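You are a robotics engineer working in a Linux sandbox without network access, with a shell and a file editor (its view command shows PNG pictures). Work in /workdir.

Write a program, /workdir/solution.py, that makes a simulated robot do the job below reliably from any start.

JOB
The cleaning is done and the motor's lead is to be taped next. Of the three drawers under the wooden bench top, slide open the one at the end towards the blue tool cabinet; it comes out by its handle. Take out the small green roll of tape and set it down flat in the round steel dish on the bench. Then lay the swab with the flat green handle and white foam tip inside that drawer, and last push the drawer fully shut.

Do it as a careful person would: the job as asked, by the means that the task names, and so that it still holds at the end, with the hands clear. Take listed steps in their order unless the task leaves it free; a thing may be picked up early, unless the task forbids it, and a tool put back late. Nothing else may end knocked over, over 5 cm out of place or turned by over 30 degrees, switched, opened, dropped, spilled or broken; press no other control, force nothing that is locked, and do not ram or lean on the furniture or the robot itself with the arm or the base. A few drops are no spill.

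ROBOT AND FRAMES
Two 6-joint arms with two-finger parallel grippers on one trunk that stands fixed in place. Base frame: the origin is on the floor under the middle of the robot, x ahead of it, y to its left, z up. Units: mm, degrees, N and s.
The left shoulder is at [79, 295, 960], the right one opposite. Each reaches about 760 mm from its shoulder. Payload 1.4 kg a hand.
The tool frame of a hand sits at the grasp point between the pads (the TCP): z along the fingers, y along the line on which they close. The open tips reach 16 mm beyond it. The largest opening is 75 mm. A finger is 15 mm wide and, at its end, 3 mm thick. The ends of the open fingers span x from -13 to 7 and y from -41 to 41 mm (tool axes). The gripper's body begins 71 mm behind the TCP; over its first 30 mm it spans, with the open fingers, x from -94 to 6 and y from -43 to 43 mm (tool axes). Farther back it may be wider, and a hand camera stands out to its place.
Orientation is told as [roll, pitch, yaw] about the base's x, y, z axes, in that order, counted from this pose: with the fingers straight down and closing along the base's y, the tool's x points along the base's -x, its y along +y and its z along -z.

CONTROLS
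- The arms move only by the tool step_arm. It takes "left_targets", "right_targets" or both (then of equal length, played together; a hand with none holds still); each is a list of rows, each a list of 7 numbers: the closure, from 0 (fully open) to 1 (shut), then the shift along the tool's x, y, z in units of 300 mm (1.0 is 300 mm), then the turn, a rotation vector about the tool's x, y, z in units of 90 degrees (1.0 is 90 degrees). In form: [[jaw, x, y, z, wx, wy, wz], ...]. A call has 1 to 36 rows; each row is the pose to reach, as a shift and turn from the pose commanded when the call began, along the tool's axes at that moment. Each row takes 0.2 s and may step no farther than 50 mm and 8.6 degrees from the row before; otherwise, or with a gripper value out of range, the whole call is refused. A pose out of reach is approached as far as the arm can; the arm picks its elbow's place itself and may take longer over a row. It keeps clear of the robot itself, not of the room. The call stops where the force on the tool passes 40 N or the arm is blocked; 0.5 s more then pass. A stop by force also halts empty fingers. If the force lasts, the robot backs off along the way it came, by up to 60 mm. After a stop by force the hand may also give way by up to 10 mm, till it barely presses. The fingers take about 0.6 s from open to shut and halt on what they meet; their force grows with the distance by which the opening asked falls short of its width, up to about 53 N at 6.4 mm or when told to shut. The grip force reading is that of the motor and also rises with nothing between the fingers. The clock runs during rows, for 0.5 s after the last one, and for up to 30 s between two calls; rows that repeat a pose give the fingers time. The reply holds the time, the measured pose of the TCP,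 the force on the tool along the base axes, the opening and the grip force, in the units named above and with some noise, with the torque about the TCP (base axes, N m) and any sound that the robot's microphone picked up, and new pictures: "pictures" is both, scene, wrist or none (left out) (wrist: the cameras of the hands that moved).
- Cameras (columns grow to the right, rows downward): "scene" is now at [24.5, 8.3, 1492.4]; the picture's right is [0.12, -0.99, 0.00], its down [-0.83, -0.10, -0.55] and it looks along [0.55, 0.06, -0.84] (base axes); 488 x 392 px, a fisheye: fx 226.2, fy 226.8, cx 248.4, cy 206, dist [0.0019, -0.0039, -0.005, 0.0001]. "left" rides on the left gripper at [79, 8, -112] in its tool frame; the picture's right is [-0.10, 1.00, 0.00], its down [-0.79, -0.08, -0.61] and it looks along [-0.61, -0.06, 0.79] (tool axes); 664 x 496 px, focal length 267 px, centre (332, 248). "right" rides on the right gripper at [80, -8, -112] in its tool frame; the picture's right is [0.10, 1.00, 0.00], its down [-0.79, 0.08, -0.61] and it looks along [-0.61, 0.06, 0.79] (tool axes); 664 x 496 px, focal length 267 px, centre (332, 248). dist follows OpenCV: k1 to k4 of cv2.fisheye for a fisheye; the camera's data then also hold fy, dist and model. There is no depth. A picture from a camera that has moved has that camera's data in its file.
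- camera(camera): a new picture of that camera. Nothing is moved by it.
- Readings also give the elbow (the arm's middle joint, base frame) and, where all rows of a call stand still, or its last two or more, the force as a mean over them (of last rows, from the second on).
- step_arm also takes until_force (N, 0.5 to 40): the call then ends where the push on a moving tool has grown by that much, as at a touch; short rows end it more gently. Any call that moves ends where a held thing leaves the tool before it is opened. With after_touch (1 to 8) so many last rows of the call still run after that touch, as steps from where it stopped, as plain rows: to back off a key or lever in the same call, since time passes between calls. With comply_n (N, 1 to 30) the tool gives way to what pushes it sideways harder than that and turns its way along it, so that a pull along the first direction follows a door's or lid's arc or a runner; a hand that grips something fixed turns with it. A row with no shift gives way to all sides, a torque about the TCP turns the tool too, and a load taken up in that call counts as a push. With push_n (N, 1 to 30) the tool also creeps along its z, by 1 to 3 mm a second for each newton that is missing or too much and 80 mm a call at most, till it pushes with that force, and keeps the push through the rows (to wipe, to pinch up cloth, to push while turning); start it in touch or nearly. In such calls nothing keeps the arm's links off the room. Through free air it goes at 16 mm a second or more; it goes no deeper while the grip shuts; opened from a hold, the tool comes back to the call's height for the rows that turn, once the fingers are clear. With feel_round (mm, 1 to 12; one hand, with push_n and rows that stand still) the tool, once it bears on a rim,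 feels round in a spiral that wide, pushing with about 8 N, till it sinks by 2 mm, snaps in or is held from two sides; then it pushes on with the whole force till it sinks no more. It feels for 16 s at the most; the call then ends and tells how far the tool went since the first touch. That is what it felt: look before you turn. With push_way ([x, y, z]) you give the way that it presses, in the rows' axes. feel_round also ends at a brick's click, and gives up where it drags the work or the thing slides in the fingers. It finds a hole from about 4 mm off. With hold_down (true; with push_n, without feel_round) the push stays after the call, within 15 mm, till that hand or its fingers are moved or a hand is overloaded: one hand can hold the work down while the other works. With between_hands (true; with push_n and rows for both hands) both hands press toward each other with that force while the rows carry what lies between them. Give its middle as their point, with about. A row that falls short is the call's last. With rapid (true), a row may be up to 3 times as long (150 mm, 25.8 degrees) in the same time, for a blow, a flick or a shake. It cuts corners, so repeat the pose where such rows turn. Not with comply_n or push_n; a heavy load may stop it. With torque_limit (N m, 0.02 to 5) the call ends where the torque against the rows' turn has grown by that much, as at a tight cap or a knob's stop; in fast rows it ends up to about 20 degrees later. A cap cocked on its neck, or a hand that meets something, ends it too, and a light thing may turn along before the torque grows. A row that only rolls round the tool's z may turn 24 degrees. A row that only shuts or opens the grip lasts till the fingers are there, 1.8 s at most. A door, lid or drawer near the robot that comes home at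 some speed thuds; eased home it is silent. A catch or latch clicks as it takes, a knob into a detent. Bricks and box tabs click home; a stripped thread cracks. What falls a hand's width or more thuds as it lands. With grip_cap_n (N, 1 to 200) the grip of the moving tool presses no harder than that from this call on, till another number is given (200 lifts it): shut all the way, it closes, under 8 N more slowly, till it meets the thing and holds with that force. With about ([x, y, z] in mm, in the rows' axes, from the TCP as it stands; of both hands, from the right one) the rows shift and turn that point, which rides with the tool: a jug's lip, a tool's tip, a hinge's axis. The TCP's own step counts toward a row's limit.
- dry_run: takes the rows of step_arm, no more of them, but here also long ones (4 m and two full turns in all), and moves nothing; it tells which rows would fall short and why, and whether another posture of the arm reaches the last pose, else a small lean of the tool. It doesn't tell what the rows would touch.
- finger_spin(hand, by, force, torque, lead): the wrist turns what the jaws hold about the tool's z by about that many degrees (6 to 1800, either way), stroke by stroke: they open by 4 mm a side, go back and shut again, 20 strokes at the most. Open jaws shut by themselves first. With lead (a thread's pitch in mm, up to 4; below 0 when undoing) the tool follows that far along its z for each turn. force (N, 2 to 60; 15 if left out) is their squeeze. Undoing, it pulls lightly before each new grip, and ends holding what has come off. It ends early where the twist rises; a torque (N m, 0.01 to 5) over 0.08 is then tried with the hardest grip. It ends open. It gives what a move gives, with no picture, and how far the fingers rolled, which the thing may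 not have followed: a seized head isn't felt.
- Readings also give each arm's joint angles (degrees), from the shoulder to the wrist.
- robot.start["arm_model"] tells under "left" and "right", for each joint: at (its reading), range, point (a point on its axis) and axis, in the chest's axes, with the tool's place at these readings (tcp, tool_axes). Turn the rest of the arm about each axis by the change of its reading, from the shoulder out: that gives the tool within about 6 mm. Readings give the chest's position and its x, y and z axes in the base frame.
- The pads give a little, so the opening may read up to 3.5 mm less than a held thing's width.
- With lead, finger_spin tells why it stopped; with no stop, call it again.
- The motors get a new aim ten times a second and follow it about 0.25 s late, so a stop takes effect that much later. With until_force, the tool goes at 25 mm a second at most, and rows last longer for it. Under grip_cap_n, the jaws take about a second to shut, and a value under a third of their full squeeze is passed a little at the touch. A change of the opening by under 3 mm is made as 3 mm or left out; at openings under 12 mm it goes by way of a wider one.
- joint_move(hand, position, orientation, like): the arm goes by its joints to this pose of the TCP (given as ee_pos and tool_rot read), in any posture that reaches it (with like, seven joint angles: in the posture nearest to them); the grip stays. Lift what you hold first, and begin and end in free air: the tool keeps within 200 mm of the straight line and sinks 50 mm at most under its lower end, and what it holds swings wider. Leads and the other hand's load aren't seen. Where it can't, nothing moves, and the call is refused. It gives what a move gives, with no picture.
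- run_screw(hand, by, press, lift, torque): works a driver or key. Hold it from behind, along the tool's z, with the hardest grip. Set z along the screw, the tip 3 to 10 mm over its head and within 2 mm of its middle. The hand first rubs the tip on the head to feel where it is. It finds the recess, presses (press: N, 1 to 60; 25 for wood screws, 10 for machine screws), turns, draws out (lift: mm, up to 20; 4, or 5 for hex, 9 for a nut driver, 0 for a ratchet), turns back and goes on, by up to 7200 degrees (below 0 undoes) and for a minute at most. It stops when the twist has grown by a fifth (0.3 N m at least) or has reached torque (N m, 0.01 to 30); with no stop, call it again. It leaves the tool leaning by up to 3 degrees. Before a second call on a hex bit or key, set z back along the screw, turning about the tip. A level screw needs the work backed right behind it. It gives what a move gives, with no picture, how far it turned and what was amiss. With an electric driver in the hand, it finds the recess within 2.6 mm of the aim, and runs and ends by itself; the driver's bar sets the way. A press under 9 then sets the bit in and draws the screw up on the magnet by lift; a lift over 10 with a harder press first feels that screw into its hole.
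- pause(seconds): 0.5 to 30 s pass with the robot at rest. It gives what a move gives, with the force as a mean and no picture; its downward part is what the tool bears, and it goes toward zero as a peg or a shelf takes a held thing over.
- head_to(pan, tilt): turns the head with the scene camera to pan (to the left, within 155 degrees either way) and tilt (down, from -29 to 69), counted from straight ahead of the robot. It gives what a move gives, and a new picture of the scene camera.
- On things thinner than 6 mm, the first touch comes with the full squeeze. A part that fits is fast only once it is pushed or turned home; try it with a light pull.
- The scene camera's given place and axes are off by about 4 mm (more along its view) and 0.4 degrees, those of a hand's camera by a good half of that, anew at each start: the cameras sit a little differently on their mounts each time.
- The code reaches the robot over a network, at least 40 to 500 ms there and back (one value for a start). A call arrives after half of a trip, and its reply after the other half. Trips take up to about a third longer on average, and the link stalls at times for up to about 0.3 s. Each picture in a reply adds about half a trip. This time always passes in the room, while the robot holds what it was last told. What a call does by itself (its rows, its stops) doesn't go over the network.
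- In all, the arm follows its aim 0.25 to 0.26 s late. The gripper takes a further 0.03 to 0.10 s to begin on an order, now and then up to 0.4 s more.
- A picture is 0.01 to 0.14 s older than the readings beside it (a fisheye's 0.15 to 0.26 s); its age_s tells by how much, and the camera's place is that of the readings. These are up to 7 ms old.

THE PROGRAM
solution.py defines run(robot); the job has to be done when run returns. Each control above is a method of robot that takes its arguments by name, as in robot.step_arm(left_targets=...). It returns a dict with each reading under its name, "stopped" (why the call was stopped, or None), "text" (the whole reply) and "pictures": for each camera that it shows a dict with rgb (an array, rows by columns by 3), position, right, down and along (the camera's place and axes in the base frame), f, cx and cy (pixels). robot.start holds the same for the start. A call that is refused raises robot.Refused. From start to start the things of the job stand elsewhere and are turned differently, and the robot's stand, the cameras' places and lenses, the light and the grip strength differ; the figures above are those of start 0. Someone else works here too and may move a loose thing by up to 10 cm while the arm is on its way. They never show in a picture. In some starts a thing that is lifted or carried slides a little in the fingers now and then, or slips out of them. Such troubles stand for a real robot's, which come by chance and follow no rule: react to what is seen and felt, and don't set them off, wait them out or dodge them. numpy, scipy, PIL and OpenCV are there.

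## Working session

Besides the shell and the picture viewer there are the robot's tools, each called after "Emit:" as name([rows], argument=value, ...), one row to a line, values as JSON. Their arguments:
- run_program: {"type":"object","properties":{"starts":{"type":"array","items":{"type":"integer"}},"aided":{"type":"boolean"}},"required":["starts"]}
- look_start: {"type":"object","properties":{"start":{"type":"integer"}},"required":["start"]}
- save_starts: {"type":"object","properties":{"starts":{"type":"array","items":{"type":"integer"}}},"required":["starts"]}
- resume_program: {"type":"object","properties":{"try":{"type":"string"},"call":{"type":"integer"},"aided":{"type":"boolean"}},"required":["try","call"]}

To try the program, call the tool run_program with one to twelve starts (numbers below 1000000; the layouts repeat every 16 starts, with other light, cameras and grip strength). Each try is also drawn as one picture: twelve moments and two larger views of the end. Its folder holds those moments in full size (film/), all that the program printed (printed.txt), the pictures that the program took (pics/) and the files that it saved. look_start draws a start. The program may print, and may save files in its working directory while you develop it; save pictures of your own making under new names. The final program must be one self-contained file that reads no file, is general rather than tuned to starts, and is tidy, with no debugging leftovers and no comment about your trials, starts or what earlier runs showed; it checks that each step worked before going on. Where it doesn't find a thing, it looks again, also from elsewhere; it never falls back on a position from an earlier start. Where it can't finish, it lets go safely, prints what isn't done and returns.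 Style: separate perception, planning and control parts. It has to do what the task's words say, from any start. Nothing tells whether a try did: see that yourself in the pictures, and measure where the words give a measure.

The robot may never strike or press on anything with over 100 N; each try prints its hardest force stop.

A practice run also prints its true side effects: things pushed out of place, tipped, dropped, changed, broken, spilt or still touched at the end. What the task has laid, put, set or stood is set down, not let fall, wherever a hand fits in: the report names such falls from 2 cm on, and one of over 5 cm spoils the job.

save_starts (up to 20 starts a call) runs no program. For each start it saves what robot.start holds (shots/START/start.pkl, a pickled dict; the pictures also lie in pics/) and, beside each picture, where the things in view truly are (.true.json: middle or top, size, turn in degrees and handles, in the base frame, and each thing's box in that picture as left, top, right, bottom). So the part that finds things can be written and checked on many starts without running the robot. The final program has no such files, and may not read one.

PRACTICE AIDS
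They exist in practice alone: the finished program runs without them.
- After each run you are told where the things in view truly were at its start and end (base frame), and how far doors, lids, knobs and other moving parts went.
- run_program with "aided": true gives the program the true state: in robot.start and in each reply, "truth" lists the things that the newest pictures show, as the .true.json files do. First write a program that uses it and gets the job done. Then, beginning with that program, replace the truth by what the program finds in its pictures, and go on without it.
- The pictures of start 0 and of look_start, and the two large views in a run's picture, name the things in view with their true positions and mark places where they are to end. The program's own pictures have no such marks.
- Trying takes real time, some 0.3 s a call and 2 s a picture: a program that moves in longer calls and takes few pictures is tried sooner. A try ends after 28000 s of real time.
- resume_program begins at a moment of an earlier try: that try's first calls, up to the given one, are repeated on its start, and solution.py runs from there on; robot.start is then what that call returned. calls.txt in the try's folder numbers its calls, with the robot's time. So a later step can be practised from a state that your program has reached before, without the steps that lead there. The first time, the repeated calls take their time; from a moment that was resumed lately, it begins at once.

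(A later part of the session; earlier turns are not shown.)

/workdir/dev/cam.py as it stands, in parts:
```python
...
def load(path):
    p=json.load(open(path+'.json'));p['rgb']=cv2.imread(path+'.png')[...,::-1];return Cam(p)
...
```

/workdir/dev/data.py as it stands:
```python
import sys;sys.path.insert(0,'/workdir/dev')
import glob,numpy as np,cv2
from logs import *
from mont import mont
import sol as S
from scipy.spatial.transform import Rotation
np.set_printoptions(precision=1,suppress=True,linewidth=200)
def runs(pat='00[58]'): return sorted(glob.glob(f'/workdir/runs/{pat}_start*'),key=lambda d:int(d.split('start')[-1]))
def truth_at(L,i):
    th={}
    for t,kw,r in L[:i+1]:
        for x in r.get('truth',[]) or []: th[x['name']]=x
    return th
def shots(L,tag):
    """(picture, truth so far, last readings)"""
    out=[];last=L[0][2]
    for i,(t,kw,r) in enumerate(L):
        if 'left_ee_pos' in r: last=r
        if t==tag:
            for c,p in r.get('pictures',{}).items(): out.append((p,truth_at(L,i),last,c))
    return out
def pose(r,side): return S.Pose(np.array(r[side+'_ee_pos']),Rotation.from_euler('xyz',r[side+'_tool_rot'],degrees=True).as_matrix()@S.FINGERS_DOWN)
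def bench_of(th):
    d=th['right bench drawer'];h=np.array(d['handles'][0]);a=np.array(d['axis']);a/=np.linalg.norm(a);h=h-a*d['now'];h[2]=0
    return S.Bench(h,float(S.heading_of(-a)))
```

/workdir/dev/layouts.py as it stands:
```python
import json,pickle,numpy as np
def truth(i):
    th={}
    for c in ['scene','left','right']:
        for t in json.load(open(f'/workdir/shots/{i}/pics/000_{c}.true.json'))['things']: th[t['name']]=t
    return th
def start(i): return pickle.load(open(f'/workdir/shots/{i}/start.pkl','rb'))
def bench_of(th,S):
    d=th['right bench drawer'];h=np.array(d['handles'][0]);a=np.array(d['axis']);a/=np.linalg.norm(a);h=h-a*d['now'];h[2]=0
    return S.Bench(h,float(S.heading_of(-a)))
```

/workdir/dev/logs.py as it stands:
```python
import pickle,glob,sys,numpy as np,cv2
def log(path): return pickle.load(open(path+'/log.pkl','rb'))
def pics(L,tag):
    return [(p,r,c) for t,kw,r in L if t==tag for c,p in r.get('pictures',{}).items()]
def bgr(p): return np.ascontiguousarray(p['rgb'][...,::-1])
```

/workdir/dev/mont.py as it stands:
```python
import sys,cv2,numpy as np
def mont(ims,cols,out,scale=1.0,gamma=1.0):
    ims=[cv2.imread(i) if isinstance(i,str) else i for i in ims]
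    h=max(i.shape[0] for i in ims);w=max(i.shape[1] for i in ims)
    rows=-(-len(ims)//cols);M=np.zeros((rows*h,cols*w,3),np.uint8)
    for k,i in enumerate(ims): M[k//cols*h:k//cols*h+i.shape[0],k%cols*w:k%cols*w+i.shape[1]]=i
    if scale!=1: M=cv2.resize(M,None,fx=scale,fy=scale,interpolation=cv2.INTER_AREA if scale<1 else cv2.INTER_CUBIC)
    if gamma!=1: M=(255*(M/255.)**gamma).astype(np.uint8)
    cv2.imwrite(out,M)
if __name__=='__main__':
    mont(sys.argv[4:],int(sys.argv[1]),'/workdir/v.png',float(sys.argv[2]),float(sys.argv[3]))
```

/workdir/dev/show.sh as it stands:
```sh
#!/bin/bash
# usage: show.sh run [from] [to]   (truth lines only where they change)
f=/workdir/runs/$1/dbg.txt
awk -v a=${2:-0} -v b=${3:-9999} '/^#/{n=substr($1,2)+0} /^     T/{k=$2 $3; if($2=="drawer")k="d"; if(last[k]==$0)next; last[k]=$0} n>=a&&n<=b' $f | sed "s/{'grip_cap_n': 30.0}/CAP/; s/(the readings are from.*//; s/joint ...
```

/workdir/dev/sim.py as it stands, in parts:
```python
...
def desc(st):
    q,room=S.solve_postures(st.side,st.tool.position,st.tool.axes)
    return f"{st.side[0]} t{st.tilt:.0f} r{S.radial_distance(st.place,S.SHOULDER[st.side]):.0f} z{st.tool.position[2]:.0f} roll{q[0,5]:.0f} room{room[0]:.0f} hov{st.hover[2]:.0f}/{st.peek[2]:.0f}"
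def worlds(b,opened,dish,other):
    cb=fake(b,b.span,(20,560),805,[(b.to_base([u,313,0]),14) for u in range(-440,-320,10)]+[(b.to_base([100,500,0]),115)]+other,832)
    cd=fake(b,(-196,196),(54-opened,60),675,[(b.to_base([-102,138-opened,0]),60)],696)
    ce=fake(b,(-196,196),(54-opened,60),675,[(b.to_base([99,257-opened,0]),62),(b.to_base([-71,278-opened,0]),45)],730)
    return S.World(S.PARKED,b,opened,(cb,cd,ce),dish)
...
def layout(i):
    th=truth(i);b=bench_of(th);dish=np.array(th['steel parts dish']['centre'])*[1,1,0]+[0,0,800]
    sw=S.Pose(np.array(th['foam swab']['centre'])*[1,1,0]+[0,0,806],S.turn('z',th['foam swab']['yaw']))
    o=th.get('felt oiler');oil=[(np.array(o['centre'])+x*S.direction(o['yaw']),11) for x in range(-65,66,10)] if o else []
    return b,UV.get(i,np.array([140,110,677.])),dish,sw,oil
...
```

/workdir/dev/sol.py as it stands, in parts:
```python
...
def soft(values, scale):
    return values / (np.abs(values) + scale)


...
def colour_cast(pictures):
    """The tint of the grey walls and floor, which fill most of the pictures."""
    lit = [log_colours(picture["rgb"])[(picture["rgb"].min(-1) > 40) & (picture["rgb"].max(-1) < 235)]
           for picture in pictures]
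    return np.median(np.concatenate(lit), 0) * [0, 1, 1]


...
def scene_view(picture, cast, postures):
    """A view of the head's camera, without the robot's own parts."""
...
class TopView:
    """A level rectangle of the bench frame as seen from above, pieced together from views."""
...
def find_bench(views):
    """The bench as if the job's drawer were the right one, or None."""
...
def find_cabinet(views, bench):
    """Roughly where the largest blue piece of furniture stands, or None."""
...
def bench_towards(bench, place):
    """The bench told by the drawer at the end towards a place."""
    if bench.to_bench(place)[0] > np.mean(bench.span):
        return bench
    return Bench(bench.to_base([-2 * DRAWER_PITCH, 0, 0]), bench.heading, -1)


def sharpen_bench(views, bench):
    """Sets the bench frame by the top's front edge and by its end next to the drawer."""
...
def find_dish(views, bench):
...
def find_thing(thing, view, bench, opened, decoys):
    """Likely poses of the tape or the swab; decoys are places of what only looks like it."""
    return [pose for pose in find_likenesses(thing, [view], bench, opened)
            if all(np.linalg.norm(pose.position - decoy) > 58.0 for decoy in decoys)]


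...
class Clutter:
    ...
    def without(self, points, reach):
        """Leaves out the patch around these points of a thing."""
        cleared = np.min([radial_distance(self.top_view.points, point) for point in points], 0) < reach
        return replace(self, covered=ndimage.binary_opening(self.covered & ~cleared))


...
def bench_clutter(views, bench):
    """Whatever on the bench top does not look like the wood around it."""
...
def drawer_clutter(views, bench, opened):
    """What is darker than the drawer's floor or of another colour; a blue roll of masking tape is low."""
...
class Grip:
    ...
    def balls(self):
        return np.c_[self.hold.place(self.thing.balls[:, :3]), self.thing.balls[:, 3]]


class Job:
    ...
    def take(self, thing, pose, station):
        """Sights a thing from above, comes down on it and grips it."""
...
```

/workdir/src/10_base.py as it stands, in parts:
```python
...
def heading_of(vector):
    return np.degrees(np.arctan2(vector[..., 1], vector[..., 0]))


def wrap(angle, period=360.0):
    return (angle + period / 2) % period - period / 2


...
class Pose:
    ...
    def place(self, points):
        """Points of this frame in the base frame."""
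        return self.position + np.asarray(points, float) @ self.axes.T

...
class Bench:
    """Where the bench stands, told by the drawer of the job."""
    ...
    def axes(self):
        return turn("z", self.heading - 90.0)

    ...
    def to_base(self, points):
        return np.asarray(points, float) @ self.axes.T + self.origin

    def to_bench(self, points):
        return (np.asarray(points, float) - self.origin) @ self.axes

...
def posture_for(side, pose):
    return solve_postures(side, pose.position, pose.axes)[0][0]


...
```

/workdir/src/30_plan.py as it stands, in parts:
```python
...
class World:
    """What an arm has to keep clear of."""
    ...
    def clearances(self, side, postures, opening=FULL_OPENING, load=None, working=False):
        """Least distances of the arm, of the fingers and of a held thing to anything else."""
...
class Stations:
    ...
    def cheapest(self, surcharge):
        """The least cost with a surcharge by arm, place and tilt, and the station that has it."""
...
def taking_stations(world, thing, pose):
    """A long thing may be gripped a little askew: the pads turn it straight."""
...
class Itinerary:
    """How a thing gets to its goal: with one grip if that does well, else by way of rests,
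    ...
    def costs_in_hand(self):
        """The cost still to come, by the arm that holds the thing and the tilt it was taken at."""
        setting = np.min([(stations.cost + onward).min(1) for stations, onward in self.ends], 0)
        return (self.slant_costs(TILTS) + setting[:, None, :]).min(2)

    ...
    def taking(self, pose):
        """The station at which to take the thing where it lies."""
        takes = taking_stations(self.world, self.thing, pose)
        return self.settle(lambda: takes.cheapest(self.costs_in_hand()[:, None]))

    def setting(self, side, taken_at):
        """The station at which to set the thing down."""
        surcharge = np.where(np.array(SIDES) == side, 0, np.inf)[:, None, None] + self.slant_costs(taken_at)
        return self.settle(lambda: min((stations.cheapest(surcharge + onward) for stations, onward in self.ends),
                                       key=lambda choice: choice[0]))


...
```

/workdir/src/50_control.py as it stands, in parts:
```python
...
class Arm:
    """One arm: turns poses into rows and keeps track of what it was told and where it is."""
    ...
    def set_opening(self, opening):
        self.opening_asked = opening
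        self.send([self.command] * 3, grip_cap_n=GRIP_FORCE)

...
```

```bash
cd /workdir && ls runs/017_start87 runs/017_start87/pics | head -50; cat dev/vp.py; python - <<'E'
import sys;sys.path.insert(0,'/workdir/dev')
import pickle
uv=pickle.load(open('/workdir/dev/uv.pkl','rb'))
from sim import *
for i in range(16):
    b,t,d,sw,o=layout(i)
    print(i,b.origin.round(0),round(b.heading,1),'tape uv',t.round(0),'dish',d.round(0),b.to_bench(d).round(0),'swab',sw.position.round(0),b.to_bench(sw.position).round(0))
E
```

```text
runs/017_start87:
calls.txt
dbg.txt
film
film.png
joints.pkl
log.pkl
pics
printed.txt
solution.py

runs/017_start87/pics:
000_left.json
000_left.png
000_right.json
000_right.png
000_scene.json
000_scene.png
007_scene.json
007_scene.png
008_scene.json
008_scene.png
009_scene.json
009_scene.png
015_left.json
015_left.png
034_scene.json
034_scene.png
038_right.json
038_right.png
045_right.json
045_right.png
049_right.json
049_right.png
059_scene.json
059_scene.png
060_scene.json
060_scene.png
061_scene.json
061_scene.png
062_scene.json
062_scene.png
063_scene.json
063_scene.png
066_scene.json
066_scene.png
072_right.json
072_right.png
078_left.json
078_left.png
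"""usage: vp.py run:n ...  -> v.png montage of the pictures of these calls"""
from data import *
ims=[]
for a in sys.argv[1:]:
    d,ns=a.split(':');L=log('/workdir/runs/'+d)
    for n in ns.split(','):
        for t,kw,r in L:
            if kw.get('n')==int(n):
                for p in r['pictures'].values():
                    im=cv2.resize((255*(bgr(p)/255.)**.8).astype(np.uint8),(664,496));cv2.putText(im,f'{d}#{n}',(5,20),0,0.6,(0,255,255));ims.append(im)
mont(ims,min(3,len(ims)),'/workdir/v.png',1.0 if len(ims)<3 else .9)
0 [617. 121.   0.] 45.0 tape uv [ 54. 129. 677.] dish [691. 347. 800.] [-107.  212.  800.] swab [439. 443. 806.] [-354.  102.  806.]
1 [474. 231.   0.] -45.0 tape uv [ 47. 145. 677.] dish [709.  69. 800.] [-52. 281. 800.] swab [416.  -4. 806.] [207. 125. 806.]
2 [545.  19.   0.] -45.0 tape uv [ 62. 150. 677.] dish [660. -36. 800.] [-42. 120. 800.] swab [ 565. -174.  806.] [122. 151. 806.]
3 [582.  15.   0.] 45.0 tape uv [ 81. 127. 677.] dish [651. 396. 800.] [-221.  318.  800.] swab [430. 235. 806.] [-263.   48.  806.]
4 [617. 121.   0.] 45.0 tape uv [ 74. 141. 677.] dish [744. 482. 800.] [-165.  345.  800.] swab [708. 209. 806.] [  2. 127. 806.]
5 [474.  90.   0.] -45.0 tape uv [140. 110. 677.] dish [ 668. -143.  800.] [ 28. 302. 800.] swab [ 466. -181.  806.] [197. 186. 806.]
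6 [501. 422.   0.] 90.0 tape uv [ 33. 104. 677.] dish [206. 627. 800.] [-295.  205.  800.] swab [307. 497. 806.] [-194.   75.  806.]
7 [688.  50.   0.] 45.0 tape uv [104. 118. 677.] dish [693. 356. 800.] [-213.  220.  800.] swab [574. 417. 806.] [-340.  179.  806.]
8 [545. -52.   0.] -45.0 tape uv [115. 112. 677.] dish [ 775. -199.  800.] [-59. 267. 800.] swab [ 515. -188.  806.] [117.  75. 806.]
9 [688. -91.   0.] 45.0 tape uv [ 30. 143. 677.] dish [725. 167. 800.] [-156.  209.  800.] swab [525. 237. 806.] [-347.  117.  806.]
10 [617. 121.   0.] 45.0 tape uv [137. 139. 677.] dish [713. 496. 800.] [-197.  333.  800.] swab [611. 389. 806.] [-194.  185.  806.]
11 [545.  19.   0.] -45.0 tape uv [157. 112. 677.] dish [ 690. -147.  800.] [ 15. 220. 800.] swab [627. -17. 806.] [-33.  83. 806.]
12 [545.  90.   0.] -45.0 tape uv [126. 117. 677.] dish [ 680. -141.  800.] [ 68. 259. 800.] swab [ 528. -110.  806.] [153. 129. 806.]
13 [474.  90.   0.] -45.0 tape uv [140. 110. 677.] dish [ 630. -128.  800.] [ 44. 264. 800.] swab [ 451. -119.  806.] [164. 132. 806.]
14 [545.  19.   0.] -45.0 tape uv [121.  90. 677.] dish [ 714. -151.  800.] [  1. 240. 800.] swab [ 540. -130.  806.] [109. 102. 806.]
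15 [474.  19.   0.] -45.0 tape uv [140. 110. 677.] dish [ 758. -107.  800.] [-112.  290.  800.] swab [548. -90. 806.] [ 25. 129. 806.]
```

```bash
cd /workdir && python - <<'E'
import cv2,numpy as np
ims=[cv2.resize(cv2.imread(f'runs/017_start87/pics/{n}.png'),(800,640)) for n in ('034_scene','049_right')]
cv2.imwrite('v.png',np.hstack(ims))
E
dev/show.sh 017_start87 1 45 | cut -c1-170
```

```text
#1 t=5.7 l n=25 p=[-123.0 518.4 1004.1] F=[2.5 -1.4 -1.7] o=75.0 g=0.1   
     T drawer 0.0
     T dish [693.0 357.0 813.0] 142.0 0
     T swab [573.0 418.0 806.0] -123.0 1
#2 joint_move
#3 t=12.8 r n=27 p=[-121.4 -518.3 1000.7] F=[-1.1 -0.4 -1.2] o=75.0 g=0.0   
#4 joint_move
#5 head_to {'pan': 0.0 'tilt': 45.0} 
#6 head_to {'pan': 75.0 'tilt': 45.0} 
#7 head_to {'pan': -75.0 'tilt': 45.0} 
DECOYS [array([461.3 811.1 809.5])]
#8 t=28.5 l n=22 p=[328.5 203.3 1001.5] F=[0.3 -0.5 0.1] o=75.0 g=0.0   
#9 t=32.5 l n=17 p=[636.5 59.4 747.7] F=[-5.1 2.6 3.6] o=75.0 g=0.0   
#10 t=33.6 l n=2 p=[628.6 66.7 726.0] F=[0.5 -1.4 1.3] o=75.0 g=0.0   
#11 camera {'camera': 'left'} 
   fit front_outline 0.71 0.79 [-0.7  0.2 -0.2  0.2 -0.4 -0.2  0.   0.   0.1]
HANDLE [ 7.5 -4.4 -1.7] [-2.4  0.6 -0.9]
#12 t=37.1 l n=3 p=[661.4 52.9 718.3] F=[-6.6 2.9 4.9] o=44.1 g=0.0   
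#13 t=38.0 l n=1 p=[656.6 51.9 713.9] F=[2.6 -0.8 0.2] o=44.1 g=0.0   
#14 t=39.1 l n=2 p=[679.4 49.9 710.7] F=[-7.9 3.6 3.9] o=44.1 g=0.1   
#15 t=41.4 l n=8 p=[700.9 47.3 706.1] F=[-9.4 5.2 5.8] o=44.1 g=0.1 {'until_force': 16.0}  
#16 t=44.0 l n=3 p=[700.4 47.1 702.3] F=[2.4 -1.8 -0.5] o=9.9 g=33.2 CAP  
#17 t=46.3 l n=8 p=[630.2 -25.4 703.1] F=[7.4 -0.4 -0.6] o=9.9 g=33.3   
     T drawer 95.5
#18 t=48.5 l n=8 p=[558.7 -97.0 704.4] F=[-5.6 10.5 3.5] o=9.9 g=33.6   
     T drawer 195.5
#19 t=50.6 l n=7 p=[490.5 -163.8 704.6] F=[-5.9 16.2 8.5] o=9.9 g=33.9   
     T drawer 288.8
#20 t=51.5 l n=1 p=[490.7 -164.9 705.6] F=[4.7 -1.2 0.4] o=9.9 g=33.5   
     T drawer 289.3
#21 t=52.6 l n=2 p=[491.7 -162.3 705.0] F=[-4.7 6.6 3.8] o=9.9 g=33.5   
#22 t=54.1 l n=3 p=[492.0 -163.0 706.3] F=[-2.9 4.8 1.8] o=43.9 g=0.0 CAP  
#23 t=55.5 l n=4 p=[454.0 -160.9 720.4] F=[5.1 -8.5 -6.0] o=43.9 g=0.1   
#24 t=63.6 l n=36 p=[383.7 661.4 989.2] F=[7.2 5.0 1.7] o=43.9 g=0.0   
#25 t=67.8 l n=18 p=[-124.2 519.8 1001.3] F=[-2.9 4.5 3.2] o=43.9 g=0.0   
#26 head_to {'pan': 10.941734277124082 'tilt': 55.0} 
     T tape [640.0 -144.0 677.0] -43.0 0
LOCATED tape [ 638.4 -133.9  677. ] 0.0 [690.6 361.9 800. ]
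TAKE right t35.0 h-30 [ 632.5 -130.5  684.1] hov[ 0.  0. 90.] peek34 goal=False q=[ 20.9  86.7  31.4  38.1 -26.4  45.2]
#27 t=82.4 r n=21 p=[338.9 -234.3 1004.0] F=[-1.0 -1.2 -1.6] o=75.0 g=0.1   
#28 t=85.7 r n=13 p=[640.0 -126.5 795.3] F=[-0.3 -0.4 1.3] o=75.0 g=0.1   
#29 camera {'camera': 'right'} 
   fit tape_outline 0.77 0.97 [-0.3  1.7 -0.7 -0.2 -0.9 -0.7  0.   0.   0. ]
SEEN tape [ 633.5 -151.   661. ] -0.0 [-1.   5.9 -2.6]
#30 t=89.9 r n=4 p=[628.6 -149.2 757.9] F=[-1.1 -0.4 1.2] o=75.0 g=0.1   
#31 t=91.3 r n=4 p=[639.0 -145.3 712.6] F=[-9.5 -2.1 4.2] o=75.0 g=0.1   
     T drawer 291.2
     T tape [638.0 -145.0 677.0] -43.0 0
#32 t=92.4 r n=2 p=[637.4 -143.5 709.5] F=[0.1 0.0 4.4] o=74.8 g=0.1   
     T drawer 291.9
#33 t=93.2 r n=1 p=[638.9 -144.7 708.4] F=[8.3 4.4 -0.2] o=74.8 g=0.0   
     T drawer 292.6
     T tape [637.0 -146.0 677.0] -43.0 0
#34 t=94.1 r n=1 p=[637.6 -144.0 708.0] F=[7.2 3.7 -2.0] o=74.8 g=0.2   
     T drawer 293.3
#35 camera {'camera': 'right'} 
     T drawer 293.4
   fit tape_outline 0.67 0.88 [ 0.2 -1.  -0.   0.8  0.1  2.5  0.   0.   0. ]
SEEN tape [ 638.4 -150.5  671.8] -0.0 [-0.4  3.8 -2.7]
#36 t=97.0 r n=1 p=[635.4 -145.3 710.9] F=[9.7 4.2 -2.5] o=75.0 g=0.1   
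     T drawer 294.5
     T tape [636.0 -147.0 677.0] -43.0 0
#37 t=97.9 r n=1 p=[633.6 -146.6 714.4] F=[-6.1 -1.8 0.0] o=75.0 g=0.1   
     T drawer 294.7
#38 camera {'camera': 'right'} 
   fit tape_outline 0.73 0.92 [ 0.2  0.  -0.1 -0.  -0.   0.5  0.   0.   0. ]
SEEN tape [ 637.9 -151.2  672.3] -0.0 [ 0.1  3.8 -2.8]
#39 t=101.0 r n=4 p=[639.0 -146.2 706.3] F=[-3.4 -0.8 3.2] o=75.0 g=0.1   
     T drawer 295.0
#40 t=101.9 r n=1 p=[639.6 -142.9 696.8] F=[6.3 3.1 3.6] o=74.8 g=0.1   
     T drawer 296.0
     T tape [635.0 -148.0 678.0] -43.0 0
#41 t=103.0 r n=2 p=[640.7 -144.4 698.5] F=[-10.1 -3.6 1.6] o=75.0 g=0.1   
     T drawer 296.9
     T tape [636.0 -148.0 677.0] -42.0 0
#42 t=103.8 r n=1 p=[639.5 -145.5 697.1] F=[1.9 0.3 1.8] o=75.0 g=0.1   
     T drawer 297.0
     T tape [635.0 -148.0 677.0] -42.0 0
OFFSET 17.71 [13.8 -6.9 20.3]
SETBACK the fingers came down beside the tape
#43 t=105.2 r n=3 p=[637.2 -146.3 712.9] F=[1.3 1.1 -4.2] o=74.8 g=0.0   
     T drawer 300.2
     T tape [633.0 -150.0 677.0] -42.0 0
#44 t=106.9 r n=5 p=[639.1 -148.6 782.2] F=[8.6 4.0 -0.9] o=75.0 g=0.1   
     T drawer 300.3
#45 t=117.8 r n=34 p=[-119.6 -519.4 1002.2] F=[3.7 2.7 -2.5] o=75.0 g=0.1   
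```

View /workdir/v.png

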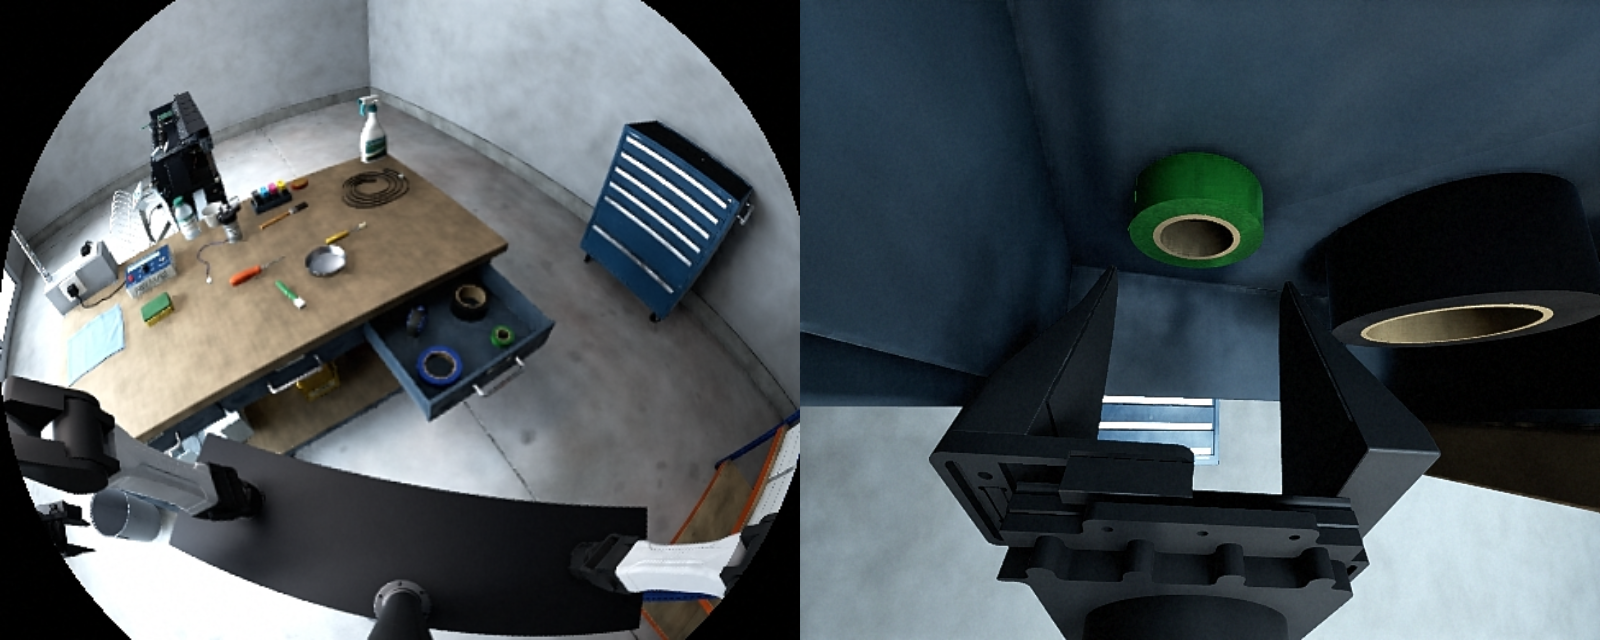

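```bash
cd /workdir/dev && cat > t10.py <<'E'
from sim import *
def clr(W,st,thing):
    q=S.posture_for(st.side,st.tool);a,f,_=W.clearances(st.side,q,thing.opening,working=True);return f"arm{a[0]:.0f} fin{f[0]:.0f} h{S.wrap(S.heading_of(st.tool.axes[:,1])-90):.0f}"
for i in map(int,sys.argv[1:]):
    b,tape,dish,swab,oiler=layout(i)
    for opened in (270,290,305,324):
        other=oiler+[(swab.place([x,0,0]),12) for x in range(-60,61,10)]
        W=worlds(b,opened,dish,other);I=S.Itinerary(W,S.TAPE);P=S.Pose(b.to_base(tape-[0,opened,0]),np.eye(3))
        try: take=I.taking(P);put=I.setting(take.side,take.tilt)
        except S.Setback: print(i,opened,'FAIL');continue
        T=S.taking_stations(W,S.TAPE,P)
        print(i,opened,f"[{desc(take)} {clr(W,take,S.TAPE)} > {desc(put)}] c{T.cheapest(I.costs_in_hand()[:,None])[0]:.0f}",flush=True)
E
(OMP_NUM_THREADS=1 python t10.py 0 1 2 3 4 5 6 7 > /tmp/simA.txt & OMP_NUM_THREADS=1 python t10.py 8 9 10 11 12 13 14 15 > /tmp/simB.txt; wait); cat /tmp/simA.txt /tmp/simB.txt
```

```text
0 270 [l t30 r589 z684 roll12 room32 hov70/34 arm26 fin14 h-45 > l t40 r633 z818 roll4 room26 hov70/70] c14
0 290 [l t30 r585 z684 roll10 room36 hov70/34 arm26 fin14 h-45 > l t40 r633 z818 roll4 room26 hov70/70] c14
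0 305 [l t30 r582 z684 roll9 room39 hov70/34 arm26 fin14 h-45 > l t40 r633 z818 roll4 room26 hov70/70] c14
0 324 [l t30 r579 z684 roll7 room42 hov70/34 arm26 fin14 h-45 > l t40 r633 z818 roll4 room26 hov70/70] c14
1 270 [l t20 r292 z685 roll-81 room70 hov70/34 arm24 fin13 h75 > l t50 r689 z817 roll-4 room9 hov70/66] c40
1 290 [l t20 r278 z685 roll-78 room74 hov70/34 arm24 fin13 h75 > l t50 r689 z817 roll-4 room9 hov70/66] c40
1 305 [l t20 r268 z685 roll-76 room68 hov70/34 arm24 fin13 h75 > l t50 r689 z817 roll-4 room9 hov70/66] c40
1 324 [l t20 r255 z685 roll-73 room61 hov70/34 arm24 fin13 h75 > l t50 r689 z817 roll-4 room9 hov70/66] c40
2 270 [l t35 r429 z684 roll96 room40 hov70/34 arm19 fin10 h-120 > l t50 r688 z817 roll1 room11 hov70/66] c27
2 290 [l t35 r410 z684 roll97 room38 hov70/34 arm19 fin10 h-120 > l t50 r688 z817 roll1 room11 hov70/66] c27
2 305 [l t35 r395 z684 roll98 room36 hov70/34 arm19 fin10 h-120 > l t50 r688 z817 roll1 room11 hov70/66] c27
2 324 [l t35 r377 z684 roll99 room33 hov70/34 arm19 fin10 h-120 > l t50 r688 z817 roll1 room11 hov70/66] c27
3 270 [l t40 r652 z684 roll2 room8 hov70/34 arm7 fin12 h-45 > l t35 r599 z819 roll-5 room39 hov70/70] c26
3 290 [l t40 r651 z684 roll0 room9 hov70/34 arm7 fin12 h-45 > l t35 r599 z819 roll-5 room39 hov70/70] c25
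3 305 [l t40 r651 z684 roll-1 room9 hov70/34 arm7 fin12 h-45 > l t35 r599 z819 roll-5 room39 hov70/70] c25
3 324 [l t40 r652 z684 roll-2 room8 hov70/34 arm7 fin12 h-45 > l t35 r599 z819 roll-5 room39 hov70/70] c26
4 270 [l t35 r610 z684 roll-2 room31 hov70/34 arm19 fin13 h-30 > l t55 r698 z821 roll-0 room17 hov70/58] c40
4 290 [l t35 r606 z684 roll-3 room35 hov70/34 arm19 fin13 h-30 > l t55 r698 z821 roll-0 room17 hov70/58] c40
4 305 [l t35 r604 z684 roll-5 room38 hov70/34 arm19 fin13 h-30 > l t55 r698 z821 roll-0 room17 hov70/58] c40
4 324 [l t35 r601 z684 roll-6 room40 hov70/34 arm19 fin13 h-30 > l t55 r698 z821 roll-0 room17 hov70/58] c40
5 270 [r t25 r452 z685 roll-107 room17 hov110/34 arm7 fin4 h165 > r t40 r628 z818 roll-0 room31 hov70/70] c32
5 290 [r t25 r458 z685 roll-105 room22 hov110/34 arm7 fin4 h165 > r t40 r628 z818 roll-0 room31 hov70/70] c35
5 305 [r t25 r464 z685 roll-103 room26 hov130/34 arm7 fin4 h165 > r t40 r628 z818 roll-0 room31 hov70/70] c41
5 324 FAIL
6 270 [l t-5 r476 z686 roll-59 room29 hov70/34 arm23 fin19 h60 > l t0 r358 z820 roll5 room73 hov110/110] c7
6 290 [l t-5 r478 z686 roll-62 room29 hov70/34 arm23 fin19 h60 > l t0 r358 z820 roll5 room73 hov110/110] c7
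6 305 [l t-5 r481 z686 roll-63 room28 hov70/34 arm23 fin19 h60 > l t0 r358 z820 roll5 room73 hov110/110] c7
6 324 [l t-5 r484 z686 roll-65 room27 hov70/34 arm23 fin19 h60 > l t0 r358 z820 roll5 room73 hov110/110] c7
7 270 FAIL
7 290 FAIL
7 305 [r t-25 r587 z686 roll-112 room5 hov90/34 arm14 fin3 h135 > r t-15 r536 z686 roll-102 room26 hov110/34] c88
7 324 [r t35 r571 z684 roll59 room17 hov90/34 arm14 fin3 h-45 > r t35 r508 z684 roll90 room31 hov110/34] c88
8 270 [r t0 r404 z686 roll54 room106 hov70/34 arm24 fin12 h-15 > r t-5 r514 z819 roll-101 room28 hov70/34] c66
8 290 [r t0 r404 z686 roll57 room107 hov70/34 arm24 fin12 h-15 > r t-5 r514 z819 roll-101 room28 hov70/34] c66
8 305 [r t0 r405 z686 roll59 room107 hov70/34 arm24 fin12 h-15 > r t-5 r514 z819 roll-101 room28 hov70/34] c66
8 324 [r t0 r406 z686 roll61 room107 hov70/34 arm24 fin12 h-15 > r t-5 r514 z819 roll-101 room28 hov70/34] c66
9 270 [r t30 r568 z684 roll39 room34 hov70/34 arm30 fin20 h-30 > r t50 r670 z815 roll-4 room28 hov70/34] c53
9 290 [r t30 r551 z684 roll38 room51 hov70/34 arm30 fin20 h-30 > r t50 r670 z815 roll-4 room28 hov70/34] c53
9 305 [r t30 r539 z684 roll37 room64 hov70/34 arm30 fin20 h-30 > r t50 r670 z815 roll-4 room28 hov70/34] c53
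9 324 [r t30 r524 z684 roll36 room80 hov70/34 arm30 fin20 h-30 > r t50 r670 z815 roll-4 room28 hov70/34] c53
10 270 [l t50 r672 z682 roll-3 room20 hov70/34 arm10 fin11 h-30 > l t50 r682 z817 roll13 room9 hov70/66] c34
10 290 [l t45 r668 z683 roll-4 room9 hov70/34 arm20 fin12 h-30 > l t50 r682 z817 roll13 room9 hov70/66] c33
10 305 [l t45 r665 z683 roll-5 room11 hov70/34 arm20 fin12 h-30 > l t50 r682 z817 roll13 room9 hov70/66] c32
10 324 [l t45 r663 z683 roll-7 room13 hov70/34 arm20 fin12 h-30 > l t50 r682 z817 roll13 room9 hov70/66] c31
11 270 [r t-5 r414 z686 roll31 room68 hov110/110 arm21 fin5 h15 > r t0 r443 z818 roll4 room41 hov70/34] c42
11 290 [r t-5 r416 z686 roll34 room67 hov110/110 arm21 fin5 h15 > r t0 r443 z818 roll4 room41 hov70/34] c42
11 305 [r t-5 r418 z686 roll36 room66 hov110/110 arm21 fin5 h15 > r t0 r443 z818 roll4 room41 hov70/34] c42
11 324 [r t-5 r422 z686 roll38 room64 hov110/110 arm21 fin5 h15 > r t0 r443 z818 roll4 room41 hov70/34] c42
12 270 [r t20 r500 z685 roll-98 room29 hov70/34 arm18 fin12 h150 > r t40 r640 z818 roll-1 room19 hov70/70] c23
12 290 [r t20 r504 z685 roll-96 room27 hov70/34 arm18 fin12 h150 > r t40 r640 z818 roll-1 room19 hov70/70] c23
12 305 [r t20 r507 z685 roll-94 room25 hov70/34 arm18 fin12 h150 > r t40 r640 z818 roll-1 room19 hov70/70] c23
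12 324 [r t20 r512 z685 roll-92 room22 hov70/34 arm18 fin12 h150 > r t40 r640 z818 roll-1 room19 hov70/70] c23
13 270 [r t25 r452 z685 roll-107 room17 hov110/34 arm7 fin4 h165 > r t30 r595 z819 roll2 room21 hov70/70] c27
13 290 [r t25 r458 z685 roll-105 room22 hov110/34 arm7 fin4 h165 > r t30 r595 z819 roll2 room21 hov70/70] c29
13 305 [r t25 r464 z685 roll-103 room26 hov130/34 arm7 fin4 h165 > r t30 r595 z819 roll2 room21 hov70/70] c35
13 324 FAIL
14 270 [r t25 r452 z685 roll-86 room60 hov70/34 arm7 fin6 h135 > r t45 r671 z818 roll-2 room9 hov70/70] c37
14 290 [r t25 r455 z685 roll-83 room65 hov70/34 arm7 fin6 h135 > r t45 r671 z818 roll-2 room9 hov70/70] c37
14 305 [r t25 r458 z685 roll-81 room69 hov70/34 arm7 fin6 h135 > r t45 r671 z818 roll-2 room9 hov70/70] c37
14 324 [r t25 r463 z685 roll-79 room75 hov70/34 arm7 fin6 h135 > r t45 r671 z818 roll-2 room9 hov70/70] c37
15 270 [r t-15 r390 z686 roll35 room62 hov110/34 arm6 fin8 h15 > r t-10 r377 z819 roll-6 room37 hov70/34] c76
15 290 [l t30 r315 z684 roll108 room16 hov110/34 arm18 fin5 h-150 > l t30 r571 z817 roll7 room44 hov70/34] c78
15 305 [l t-30 r300 z686 roll-59 room114 hov110/34 arm21 fin5 h30 > l t-30 r567 z818 roll107 room18 hov70/34] c78
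15 324 FAIL
```

```bash
cd /workdir && for d in runs/01[467]_*; do s=${d##*start}; echo -n "$(basename $d) L$((s%16)) "; awk '/T drawer/{if($3>m)m=$3} END{printf "max %.0f ",m}' $d/dbg.txt; grep -m1 -oE "^#[0-9]+ t=[0-9.]+ [lr] .*until_force" $d/dbg.txt | awk '{printf "%s ",$3}'; grep -m1 "T insulating tape" $d/dbg.txt | cut -c1-60 | tr '\n' ' '; grep -c thud $d/dbg.txt; done | sort -k2,2V; cat dev/spy.py | head -60
```

```text
016_start64 L0 max 294 l      T insulating tape [540.0, -34.0, 677.0] 72.0 0 1
016_start65 L1 max 297 l      T insulating tape [334.0, 305.0, 677.0] 60.0 0 2
017_start81 L1 max 298 l      T insulating tape [333.0, 306.0, 677.0] 60.0 0 0
014_start50 L2 max 285 l      T insulating tape [406.0, 71.0, 677.0] -137.0 0 1
017_start66 L2 max 286 l      T insulating tape [405.0, 71.0, 677.0] -137.0 0 0
014_start51 L3 max 308 r      T insulating tape [511.0, -169.0, 677.0] 166.0 0 1
017_start67 L3 max 309 r      T insulating tape [510.0, -170.0, 677.0] 166.0 0 1
014_start52 L4 max 293 l      T insulating tape [562.0, -40.0, 677.0] -72.0 0 1
017_start68 L4 max 295 l      T insulating tape [561.0, -42.0, 677.0] -72.0 0 1
014_start53 L5 max 304 l      T insulating tape [262.0, 179.0, 677.0] 127.0 0 1
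017_start69 L5 max 306 l      T insulating tape [262.0, 180.0, 677.0] 128.0 0 1
014_start54 L6 max 292 l      T insulating tape [534.0, 234.0, 677.0] -117.0 0 1
017_start70 L6 max 295 l      T insulating tape [534.0, 232.0, 677.0] -117.0 0 0
014_start55 L7 max 313 r      T insulating tape [627.0, -157.0, 677.0] -43.0 0 0
016_start71 L7 max 312 r      T insulating tape [625.0, -158.0, 677.0] -43.0 0 1
017_start87 L7 max 300 l      T insulating tape [640.0, -144.0, 677.0] -43.0 0 0
014_start56 L8 max 302 l      T insulating tape [330.0, 1.0, 677.0] -142.0 0 1
017_start72 L8 max 263 l      T insulating tape [357.0, -26.0, 677.0] -142.0 0 0
014_start57 L9 max 306 r      T insulating tape [593.0, -227.0, 677.0] -136.0 0 0
016_start73 L9 max 307 r      T insulating tape [592.0, -228.0, 677.0] -137.0 0 1
017_start89 L9 max 307 r      T insulating tape [593.0, -228.0, 677.0] -137.0 0 0
016_start58 L10 max 295 l      T insulating tape [603.0, -87.0, 677.0] 136.0 0 1
016_start59 L11 max 284 l      T insulating tape [313.0, 30.0, 677.0] 75.0 0 1
016_start60 L12 max 284 l      T insulating tape [339.0, 118.0, 677.0] 153.0 0 1
016_start61 L13 max 304 l      T insulating tape [299.0, 154.0, 677.0] -137.0 0 1
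016_start62 L14 max 285 l      T insulating tape [323.0, 70.0, 677.0] 170.0 0 1
016_start63 L15 max 304 l      T insulating tape [263.0, 50.0, 677.0] -3.0 0 1
017_start79 L15 max 305 l      T insulating tape [261.0, 51.0, 677.0] -3.0 0 0

import pickle as _pickle, time as _time
_dbg=open('dbg.txt','w')
def dbg(*a):
    print(*[f'{x.side} t{x.tilt} h{heading_of(x.tool.axes[:,1])-90:.0f} {x.tool.position} hov{x.hover} peek{x.peek[2]:.0f} goal={x.is_goal} q={posture_for(x.side,x.tool)}' if type(x).__name__=='Station' else round(float(x),2) if isinstance(x,(float,np.floating)) else x for x in a],file=_dbg,flush=True)
class Spy:
    """dev only: logs calls and keeps pictures"""
    def __init__(s, robot, hide=False):
        s._r=robot; s.start=robot.start; s.Refused=robot.Refused; s.log=[('start',{},robot.start)]; s.n=0; s.tag=''; s.truth={}
        s._t(robot.start)
    def _t(s,r):
        for t in r.get('truth',[]) or []: s.truth[t['name']]=t
    def __getattr__(s,name):
        f=getattr(s._r,name)
        def call(**kw):
            r=f(**kw); s.n+=1; s._t(r)
            if name=='step_arm':
                sd='left' if 'left_targets' in kw else 'right'
                ex={k:v for k,v in kw.items() if not k.endswith('targets') and v!='none'}
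                note=[l for l in r['text'].split('\n') if ':' not in l or len(l.split(':')[0])>24 and 'joints allow' not in l or l.startswith(('sound','heard'))]
                dbg(f"#{s.n} t={r['time_s']} {sd[0]} n={len(kw[sd+'_targets'])} p={r[sd+'_ee_pos']} F={r[sd+'_wrist_force']} o={r[sd+'_opening']} g={r[sd+'_finger_force']}",ex or '',r['stopped'] or '',note or '')
            elif name=='pause': dbg(f"#{s.n} pause t={r['time_s']}",r['left_ee_pos'],r['left_wrist_force'],r['right_ee_pos'],r['right_wrist_force'])
            else: dbg(f"#{s.n} {name} {({k:v for k,v in kw.items() if not k.endswith('targets')})}", r['text'][:200] if name=='dry_run' else '')
            for t in r.get('truth',[]) or []:
                if t['name'] in('insulating tape','foam swab','steel parts dish'): dbg('     T',t['name'],t['centre'],t.get('yaw'),t.get('tilt'))
                if t['name']=='right bench drawer': dbg('     T drawer',t['now'])
            s.log.append((s.tag or name,dict(kw,n=s.n),r))
            return r
        return call
    def save(s):
        _pickle.dump(s.log,open('log.pkl','wb'))
```

```bash
cd /workdir/dev && cat data.py && cat > replay.py <<'E'
"""rebuild the Job's state from a logged run: replay(run, n) -> job after locate on head picture n"""
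from data import *
import re
class Fake:
    Refused=RuntimeError
    def __init__(s,L): s.start=L[0][2]
def postures_at(L,n):
    r=[r for t,kw,r in L if kw.get('n')==n][0]
    out={}
    for sd in S.SIDES:
        a=S.Arm(Fake(L),sd);a.reply=r;out[sd]=a.posture
    return r,out
def heads(L): return [kw['n'] for t,kw,r in L if t=='head_to']
def survey(L):
    ns=heads(L)[:3];pics=[postures_at(L,n)[0]['pictures']['scene'] for n in ns];cast=S.colour_cast(pics)
    views=[S.scene_view(p,cast,postures_at(L,n)[1]) for p,n in zip(pics,ns)]
    b=S.find_bench(views);b=S.sharpen_bench(views,S.bench_towards(b,S.find_cabinet(views,b)));return cast,b
def believed_opened(L,b):
    calls=[(kw,r) for t,kw,r in L if t=='step_arm']
    i=[k for k,(kw,r) in enumerate(calls) if 'grip_cap_n' in kw][:2]
    sd='left' if 'left_targets' in calls[i[0]][0] else 'right'
    j=i[1]-2
    return (np.array(calls[i[0]][1][sd+'_ee_pos'])-calls[j][1][sd+'_ee_pos'])@b.inward,sd
def view(L,n,cast):
    r,q=postures_at(L,n);return S.scene_view(r['pictures']['scene'],cast,q)
def world(L,n,cast,b,opened,thing):
    v=view(L,n,cast);dish=S.find_dish([v],b).position
    pose=S.find_thing(thing,v,b,opened,[dish] if thing is S.SWAB else [])
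    pose=[p for p in pose if thing is S.SWAB or p.position[2]<760 or b.to_bench(p.position)[0]>-600][0]
    patches=(S.bench_clutter([v],b).without([dish],S.DISH_RADIUS+36.),*S.drawer_clutter([v],b,opened))
    cl=tuple(p.without(pose.place(thing.balls[:,:3]),26.) for p in patches)
    return S.World(S.PARKED,b,opened,cl,dish),pose
E
cat > t11.py <<'E'
from replay import *
import glob
for d in sorted(glob.glob('/workdir/runs/01[467]_*'),key=lambda d:int(d.split('start')[1])%16):
    L=log(d);cast,b=survey(L);op,sd=believed_opened(L,b);n=heads(L)[3]
    v=view(L,n,cast);P=[p for p in S.find_thing(S.TAPE,v,b,op,[]) if p.position[2]<760]
    th=truth_at(L,n+1);tb=bench_of(th);to=th['right bench drawer']['now']
    tv=tb.to_bench(th['insulating tape']['centre'])+[0,to,0]
    print(d[-11:],int(d.split('start')[1])%16,sd,f'opened {op:.0f} true {to:.0f}','origin err',tb.to_bench(b.origin)[:2].round(0),f'head {b.heading-tb.heading:.1f}','tape in drawer err',(b.to_bench(P[0].position)+[0,op,0]-tv)[:2].round(0) if P else None,flush=True)
E
OMP_NUM_THREADS=1 python t11.py
```

```text
import sys;sys.path.insert(0,'/workdir/dev')
import glob,numpy as np,cv2
from logs import *
from mont import mont
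import sol as S
from scipy.spatial.transform import Rotation
np.set_printoptions(precision=1,suppress=True,linewidth=200)
def runs(pat='00[58]'): return sorted(glob.glob(f'/workdir/runs/{pat}_start*'),key=lambda d:int(d.split('start')[-1]))
def truth_at(L,i):
    th={}
    for t,kw,r in L[:i+1]:
        for x in r.get('truth',[]) or []: th[x['name']]=x
    return th
def shots(L,tag):
    """(picture, truth so far, last readings)"""
    out=[];last=L[0][2]
    for i,(t,kw,r) in enumerate(L):
        if 'left_ee_pos' in r: last=r
        if t==tag:
            for c,p in r.get('pictures',{}).items(): out.append((p,truth_at(L,i),last,c))
    return out
def pose(r,side): return S.Pose(np.array(r[side+'_ee_pos']),Rotation.from_euler('xyz',r[side+'_tool_rot'],degrees=True).as_matrix()@S.FINGERS_DOWN)
def bench_of(th):
    d=th['right bench drawer'];h=np.array(d['handles'][0]);a=np.array(d['axis']);a/=np.linalg.norm(a);h=h-a*d['now'];h[2]=0
    return S.Bench(h,float(S.heading_of(-a)))
016_start64 0 left opened 301 true 294 origin err [3. 8.] head 0.5 tape in drawer err [-9. 10.]
017_start81 1 left opened 315 true 298 origin err [-7. -2.] head 360.0 tape in drawer err [ 0. 16.]
016_start65 1 left opened 312 true 297 origin err [-2. -2.] head 360.1 tape in drawer err [-0. 16.]
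014_start50 2 left opened 289 true 285 origin err [-4. -3.] head 360.2 tape in drawer err [-1.  6.]
017_start66 2 left opened 289 true 286 origin err [-7.  0.] head 360.2 tape in drawer err [-7.  4.]
017_start67 3 right opened 312 true 308 origin err [3. 6.] head 0.7 tape in drawer err [-6.  4.]
014_start51 3 right opened 310 true 307 origin err [-1. -1.] head 0.1 tape in drawer err [2. 5.]
014_start52 4 left opened 302 true 293 origin err [14. 10.] head 0.6 tape in drawer err [-12.   8.]
017_start68 4 left opened 305 true 295 origin err [ 5. -2.] head 0.0 tape in drawer err [-2. 11.]
017_start69 5 left opened 311 true 303 origin err [3. 3.] head 360.2 tape in drawer err [-1.  8.]
014_start53 5 left opened 311 true 302 origin err [-4. -7.] head 360.0 tape in drawer err [2. 8.]
014_start54 6 left opened 303 true 292 origin err [ 4. -0.] head 0.1 tape in drawer err [ 2. 15.]
017_start70 6 left opened 304 true 294 origin err [-19.   5.] head 0.3 tape in drawer err [10. 13.]
016_start71 7 right opened 311 true 310 origin err [3. 2.] head 0.1 tape in drawer err [-3.  3.]
017_start87 7 left opened 298 true 289 origin err [-3.  6.] head 1.0 tape in drawer err [-9.  7.]
014_start55 7 right opened 310 true 308 origin err [ 6. -3.] head 0.1 tape in drawer err [-1.  5.]
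014_start56 8 left opened 308 true 302 origin err [-7. -9.] head 361.2 tape in drawer err [-6.  2.]
017_start72 8 left opened 268 true 263 origin err [-6. -3.] head 360.7 tape in drawer err [-2.  6.]
016_start73 9 right opened 311 true 307 origin err [1. 1.] head -0.0 tape in drawer err [4. 7.]
017_start89 9 right opened 311 true 307 origin err [ 9. 10.] head 0.4 tape in drawer err [-4.  5.]
014_start57 9 right opened 310 true 306 origin err [3. 1.] head 0.2 tape in drawer err [1. 9.]
016_start58 10 left opened 302 true 295 origin err [3. 8.] head 0.5 tape in drawer err [-2.  8.]
016_start59 11 left opened 291 true 284 origin err [ -2. -10.] head 360.2 tape in drawer err [2. 8.]Traceback (most recent call last):
  File "/workdir/dev/t11.py", line 7, in <module>
    tv=tb.to_bench(th['insulating tape']['centre'])+[0,to,0]
                   ~~^^^^^^^^^^^^^^^^^^^
KeyError: 'insulating tape'
```

```bash
cd /workdir/dev && cat > t12.py <<'E'
from replay import *
import glob,pickle,os
from scipy import ndimage
def cases():
    if os.path.exists('/tmp/c12.pkl'): return pickle.load(open('/tmp/c12.pkl','rb'))
    out=[]
    for d in sorted(glob.glob('/workdir/runs/01[467]_*'),key=lambda d:int(d.split('start')[1])%16):
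        L=log(d);cast,b=survey(L);op,sd=believed_opened(L,b);n=heads(L)[3]
        th=truth_at(L,n);to=th['right bench drawer']['now'];th=truth_at(L,n+8)
        r,q=postures_at(L,n)
        out.append((d,cast,(b.origin,b.heading),op,to,r['pictures']['scene'],q,th))
    pickle.dump(out,open('/tmp/c12.pkl','wb'));return out
def find_opening(view,bench):
    top=S.TopView([view],bench,(-170,170),(-340,-60),S.FRONT_LOW,2.0)
    paleness=top.light+2*np.minimum(top.warmth,0)
    fall=-ndimage.gaussian_filter1d(paleness,2.0,axis=0,order=1)
    seen=np.isfinite(fall)
    score=np.where(seen.mean(1)>0.2,np.nansum(S.soft(fall,0.05),1)/np.maximum(seen.sum(1),1),0)
    return S.DRAWER_FRONT-top.v[score.argmax(),0],score.max(),top,score
if __name__=='__main__':
  ims=[]
  for d,cast,(o,h),op,to,pic,q,th in cases():
    b=S.Bench(o,h);v=S.scene_view(pic,cast,q);m,sc,top,score=find_opening(v,b)
    P=[p for p in S.find_thing(S.TAPE,v,b,op,[]) if p.position[2]<760]
    e=None
    if P and 'insulating tape' in th:
        tb=bench_of(th);tv=tb.to_bench(th['insulating tape']['centre'])+[0,to,0];e=(b.to_bench(P[0].position)+[0,m,0]-tv)[:2].round(0)
    s2=score.copy();s2[max(score.argmax()-8,0):score.argmax()+8]=0
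    print(d[-11:],int(d.split('start')[1])%16,f'read {op:.0f} true {to:.0f} seen {m:.0f} ({m-to:+.0f}) score {sc:.2f} second {s2.max():.2f}',e,flush=True)
    ims.append(cv2.cvtColor(np.uint8(np.clip(np.nan_to_num(np.exp(top.light))*1.3,0,255))[::-1],cv2.COLOR_GRAY2BGR))
  mont(ims,7,'/workdir/v.png',1.3)
E
OMP_NUM_THREADS=1 python t12.py
```

```text
016_start64 0 read 301 true 294 seen 288 (-6) score 0.76 second 0.61 [-9. -2.]
017_start81 1 read 315 true 298 seen 298 (+1) score 0.77 second 0.63 [ 0. -1.]
016_start65 1 read 312 true 297 seen 304 (+8) score 0.81 second 0.56 [-0.  8.]
014_start50 2 read 289 true 285 seen 280 (-4) score 0.80 second 0.41 [-1. -2.]
017_start66 2 read 289 true 286 seen 284 (-1) score 0.77 second 0.43 [-7. -1.]
017_start67 3 read 312 true 308 seen 306 (-2) score 0.75 second 0.69 [-6. -2.]
014_start51 3 read 310 true 307 seen 302 (-5) score 0.76 second 0.67 [ 2. -3.]
014_start52 4 read 302 true 293 seen 292 (-1) score 0.72 second 0.56 [-12.  -2.]
017_start68 4 read 305 true 295 seen 290 (-5) score 0.74 second 0.60 [-2. -3.]
017_start69 5 read 311 true 303 seen 300 (-2) score 0.77 second 0.26 [-1. -2.]
014_start53 5 read 311 true 302 seen 300 (-2) score 0.72 second 0.26 [ 2. -2.]
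014_start54 6 read 303 true 292 seen 284 (-8) score 0.73 second 0.71 [ 2. -4.]
017_start70 6 read 304 true 294 seen 286 (-8) score 0.73 second 0.64 [10. -5.]
016_start71 7 read 311 true 310 seen 306 (-3) score 0.80 second 0.70 [-3.  0.]
017_start87 7 read 298 true 289 seen 288 (-1) score 0.78 second 0.72 [-7.  2.]
014_start55 7 read 310 true 308 seen 302 (-5) score 0.79 second 0.70 [1. 1.]
014_start56 8 read 308 true 302 seen 302 (+1) score 0.77 second 0.66 [-6. -3.]
017_start72 8 read 268 true 263 seen 258 (-4) score 0.79 second 0.68 [-2. -3.]
016_start73 9 read 311 true 307 seen 302 (-5) score 0.74 second 0.63 [ 3. -2.]
017_start89 9 read 311 true 307 seen 304 (-2) score 0.71 second 0.65 [-4. -2.]
014_start57 9 read 310 true 306 seen 300 (-6) score 0.74 second 0.67 [ 1. -1.]
016_start58 10 read 302 true 295 seen 292 (-2) score 0.78 second 0.63 [-2. -1.]
016_start59 11 read 291 true 284 seen 280 (-3) score 0.78 second 0.46 [ 2. -3.]
016_start60 12 read 289 true 0 seen 376 (+376) score 0.00 second 0.00 None
016_start61 13 read 308 true 304 seen 302 (-2) score 0.75 second 0.24 [ 2. -2.]
016_start62 14 read 289 true 0 seen 376 (+376) score 0.00 second 0.00 None
016_start63 15 read 311 true 304 seen 300 (-3) score 0.77 second 0.46 [-0. -3.]
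017_start79 15 read 313 true 305 seen 304 (-1) score 0.73 second 0.38 [-3.  1.]
```

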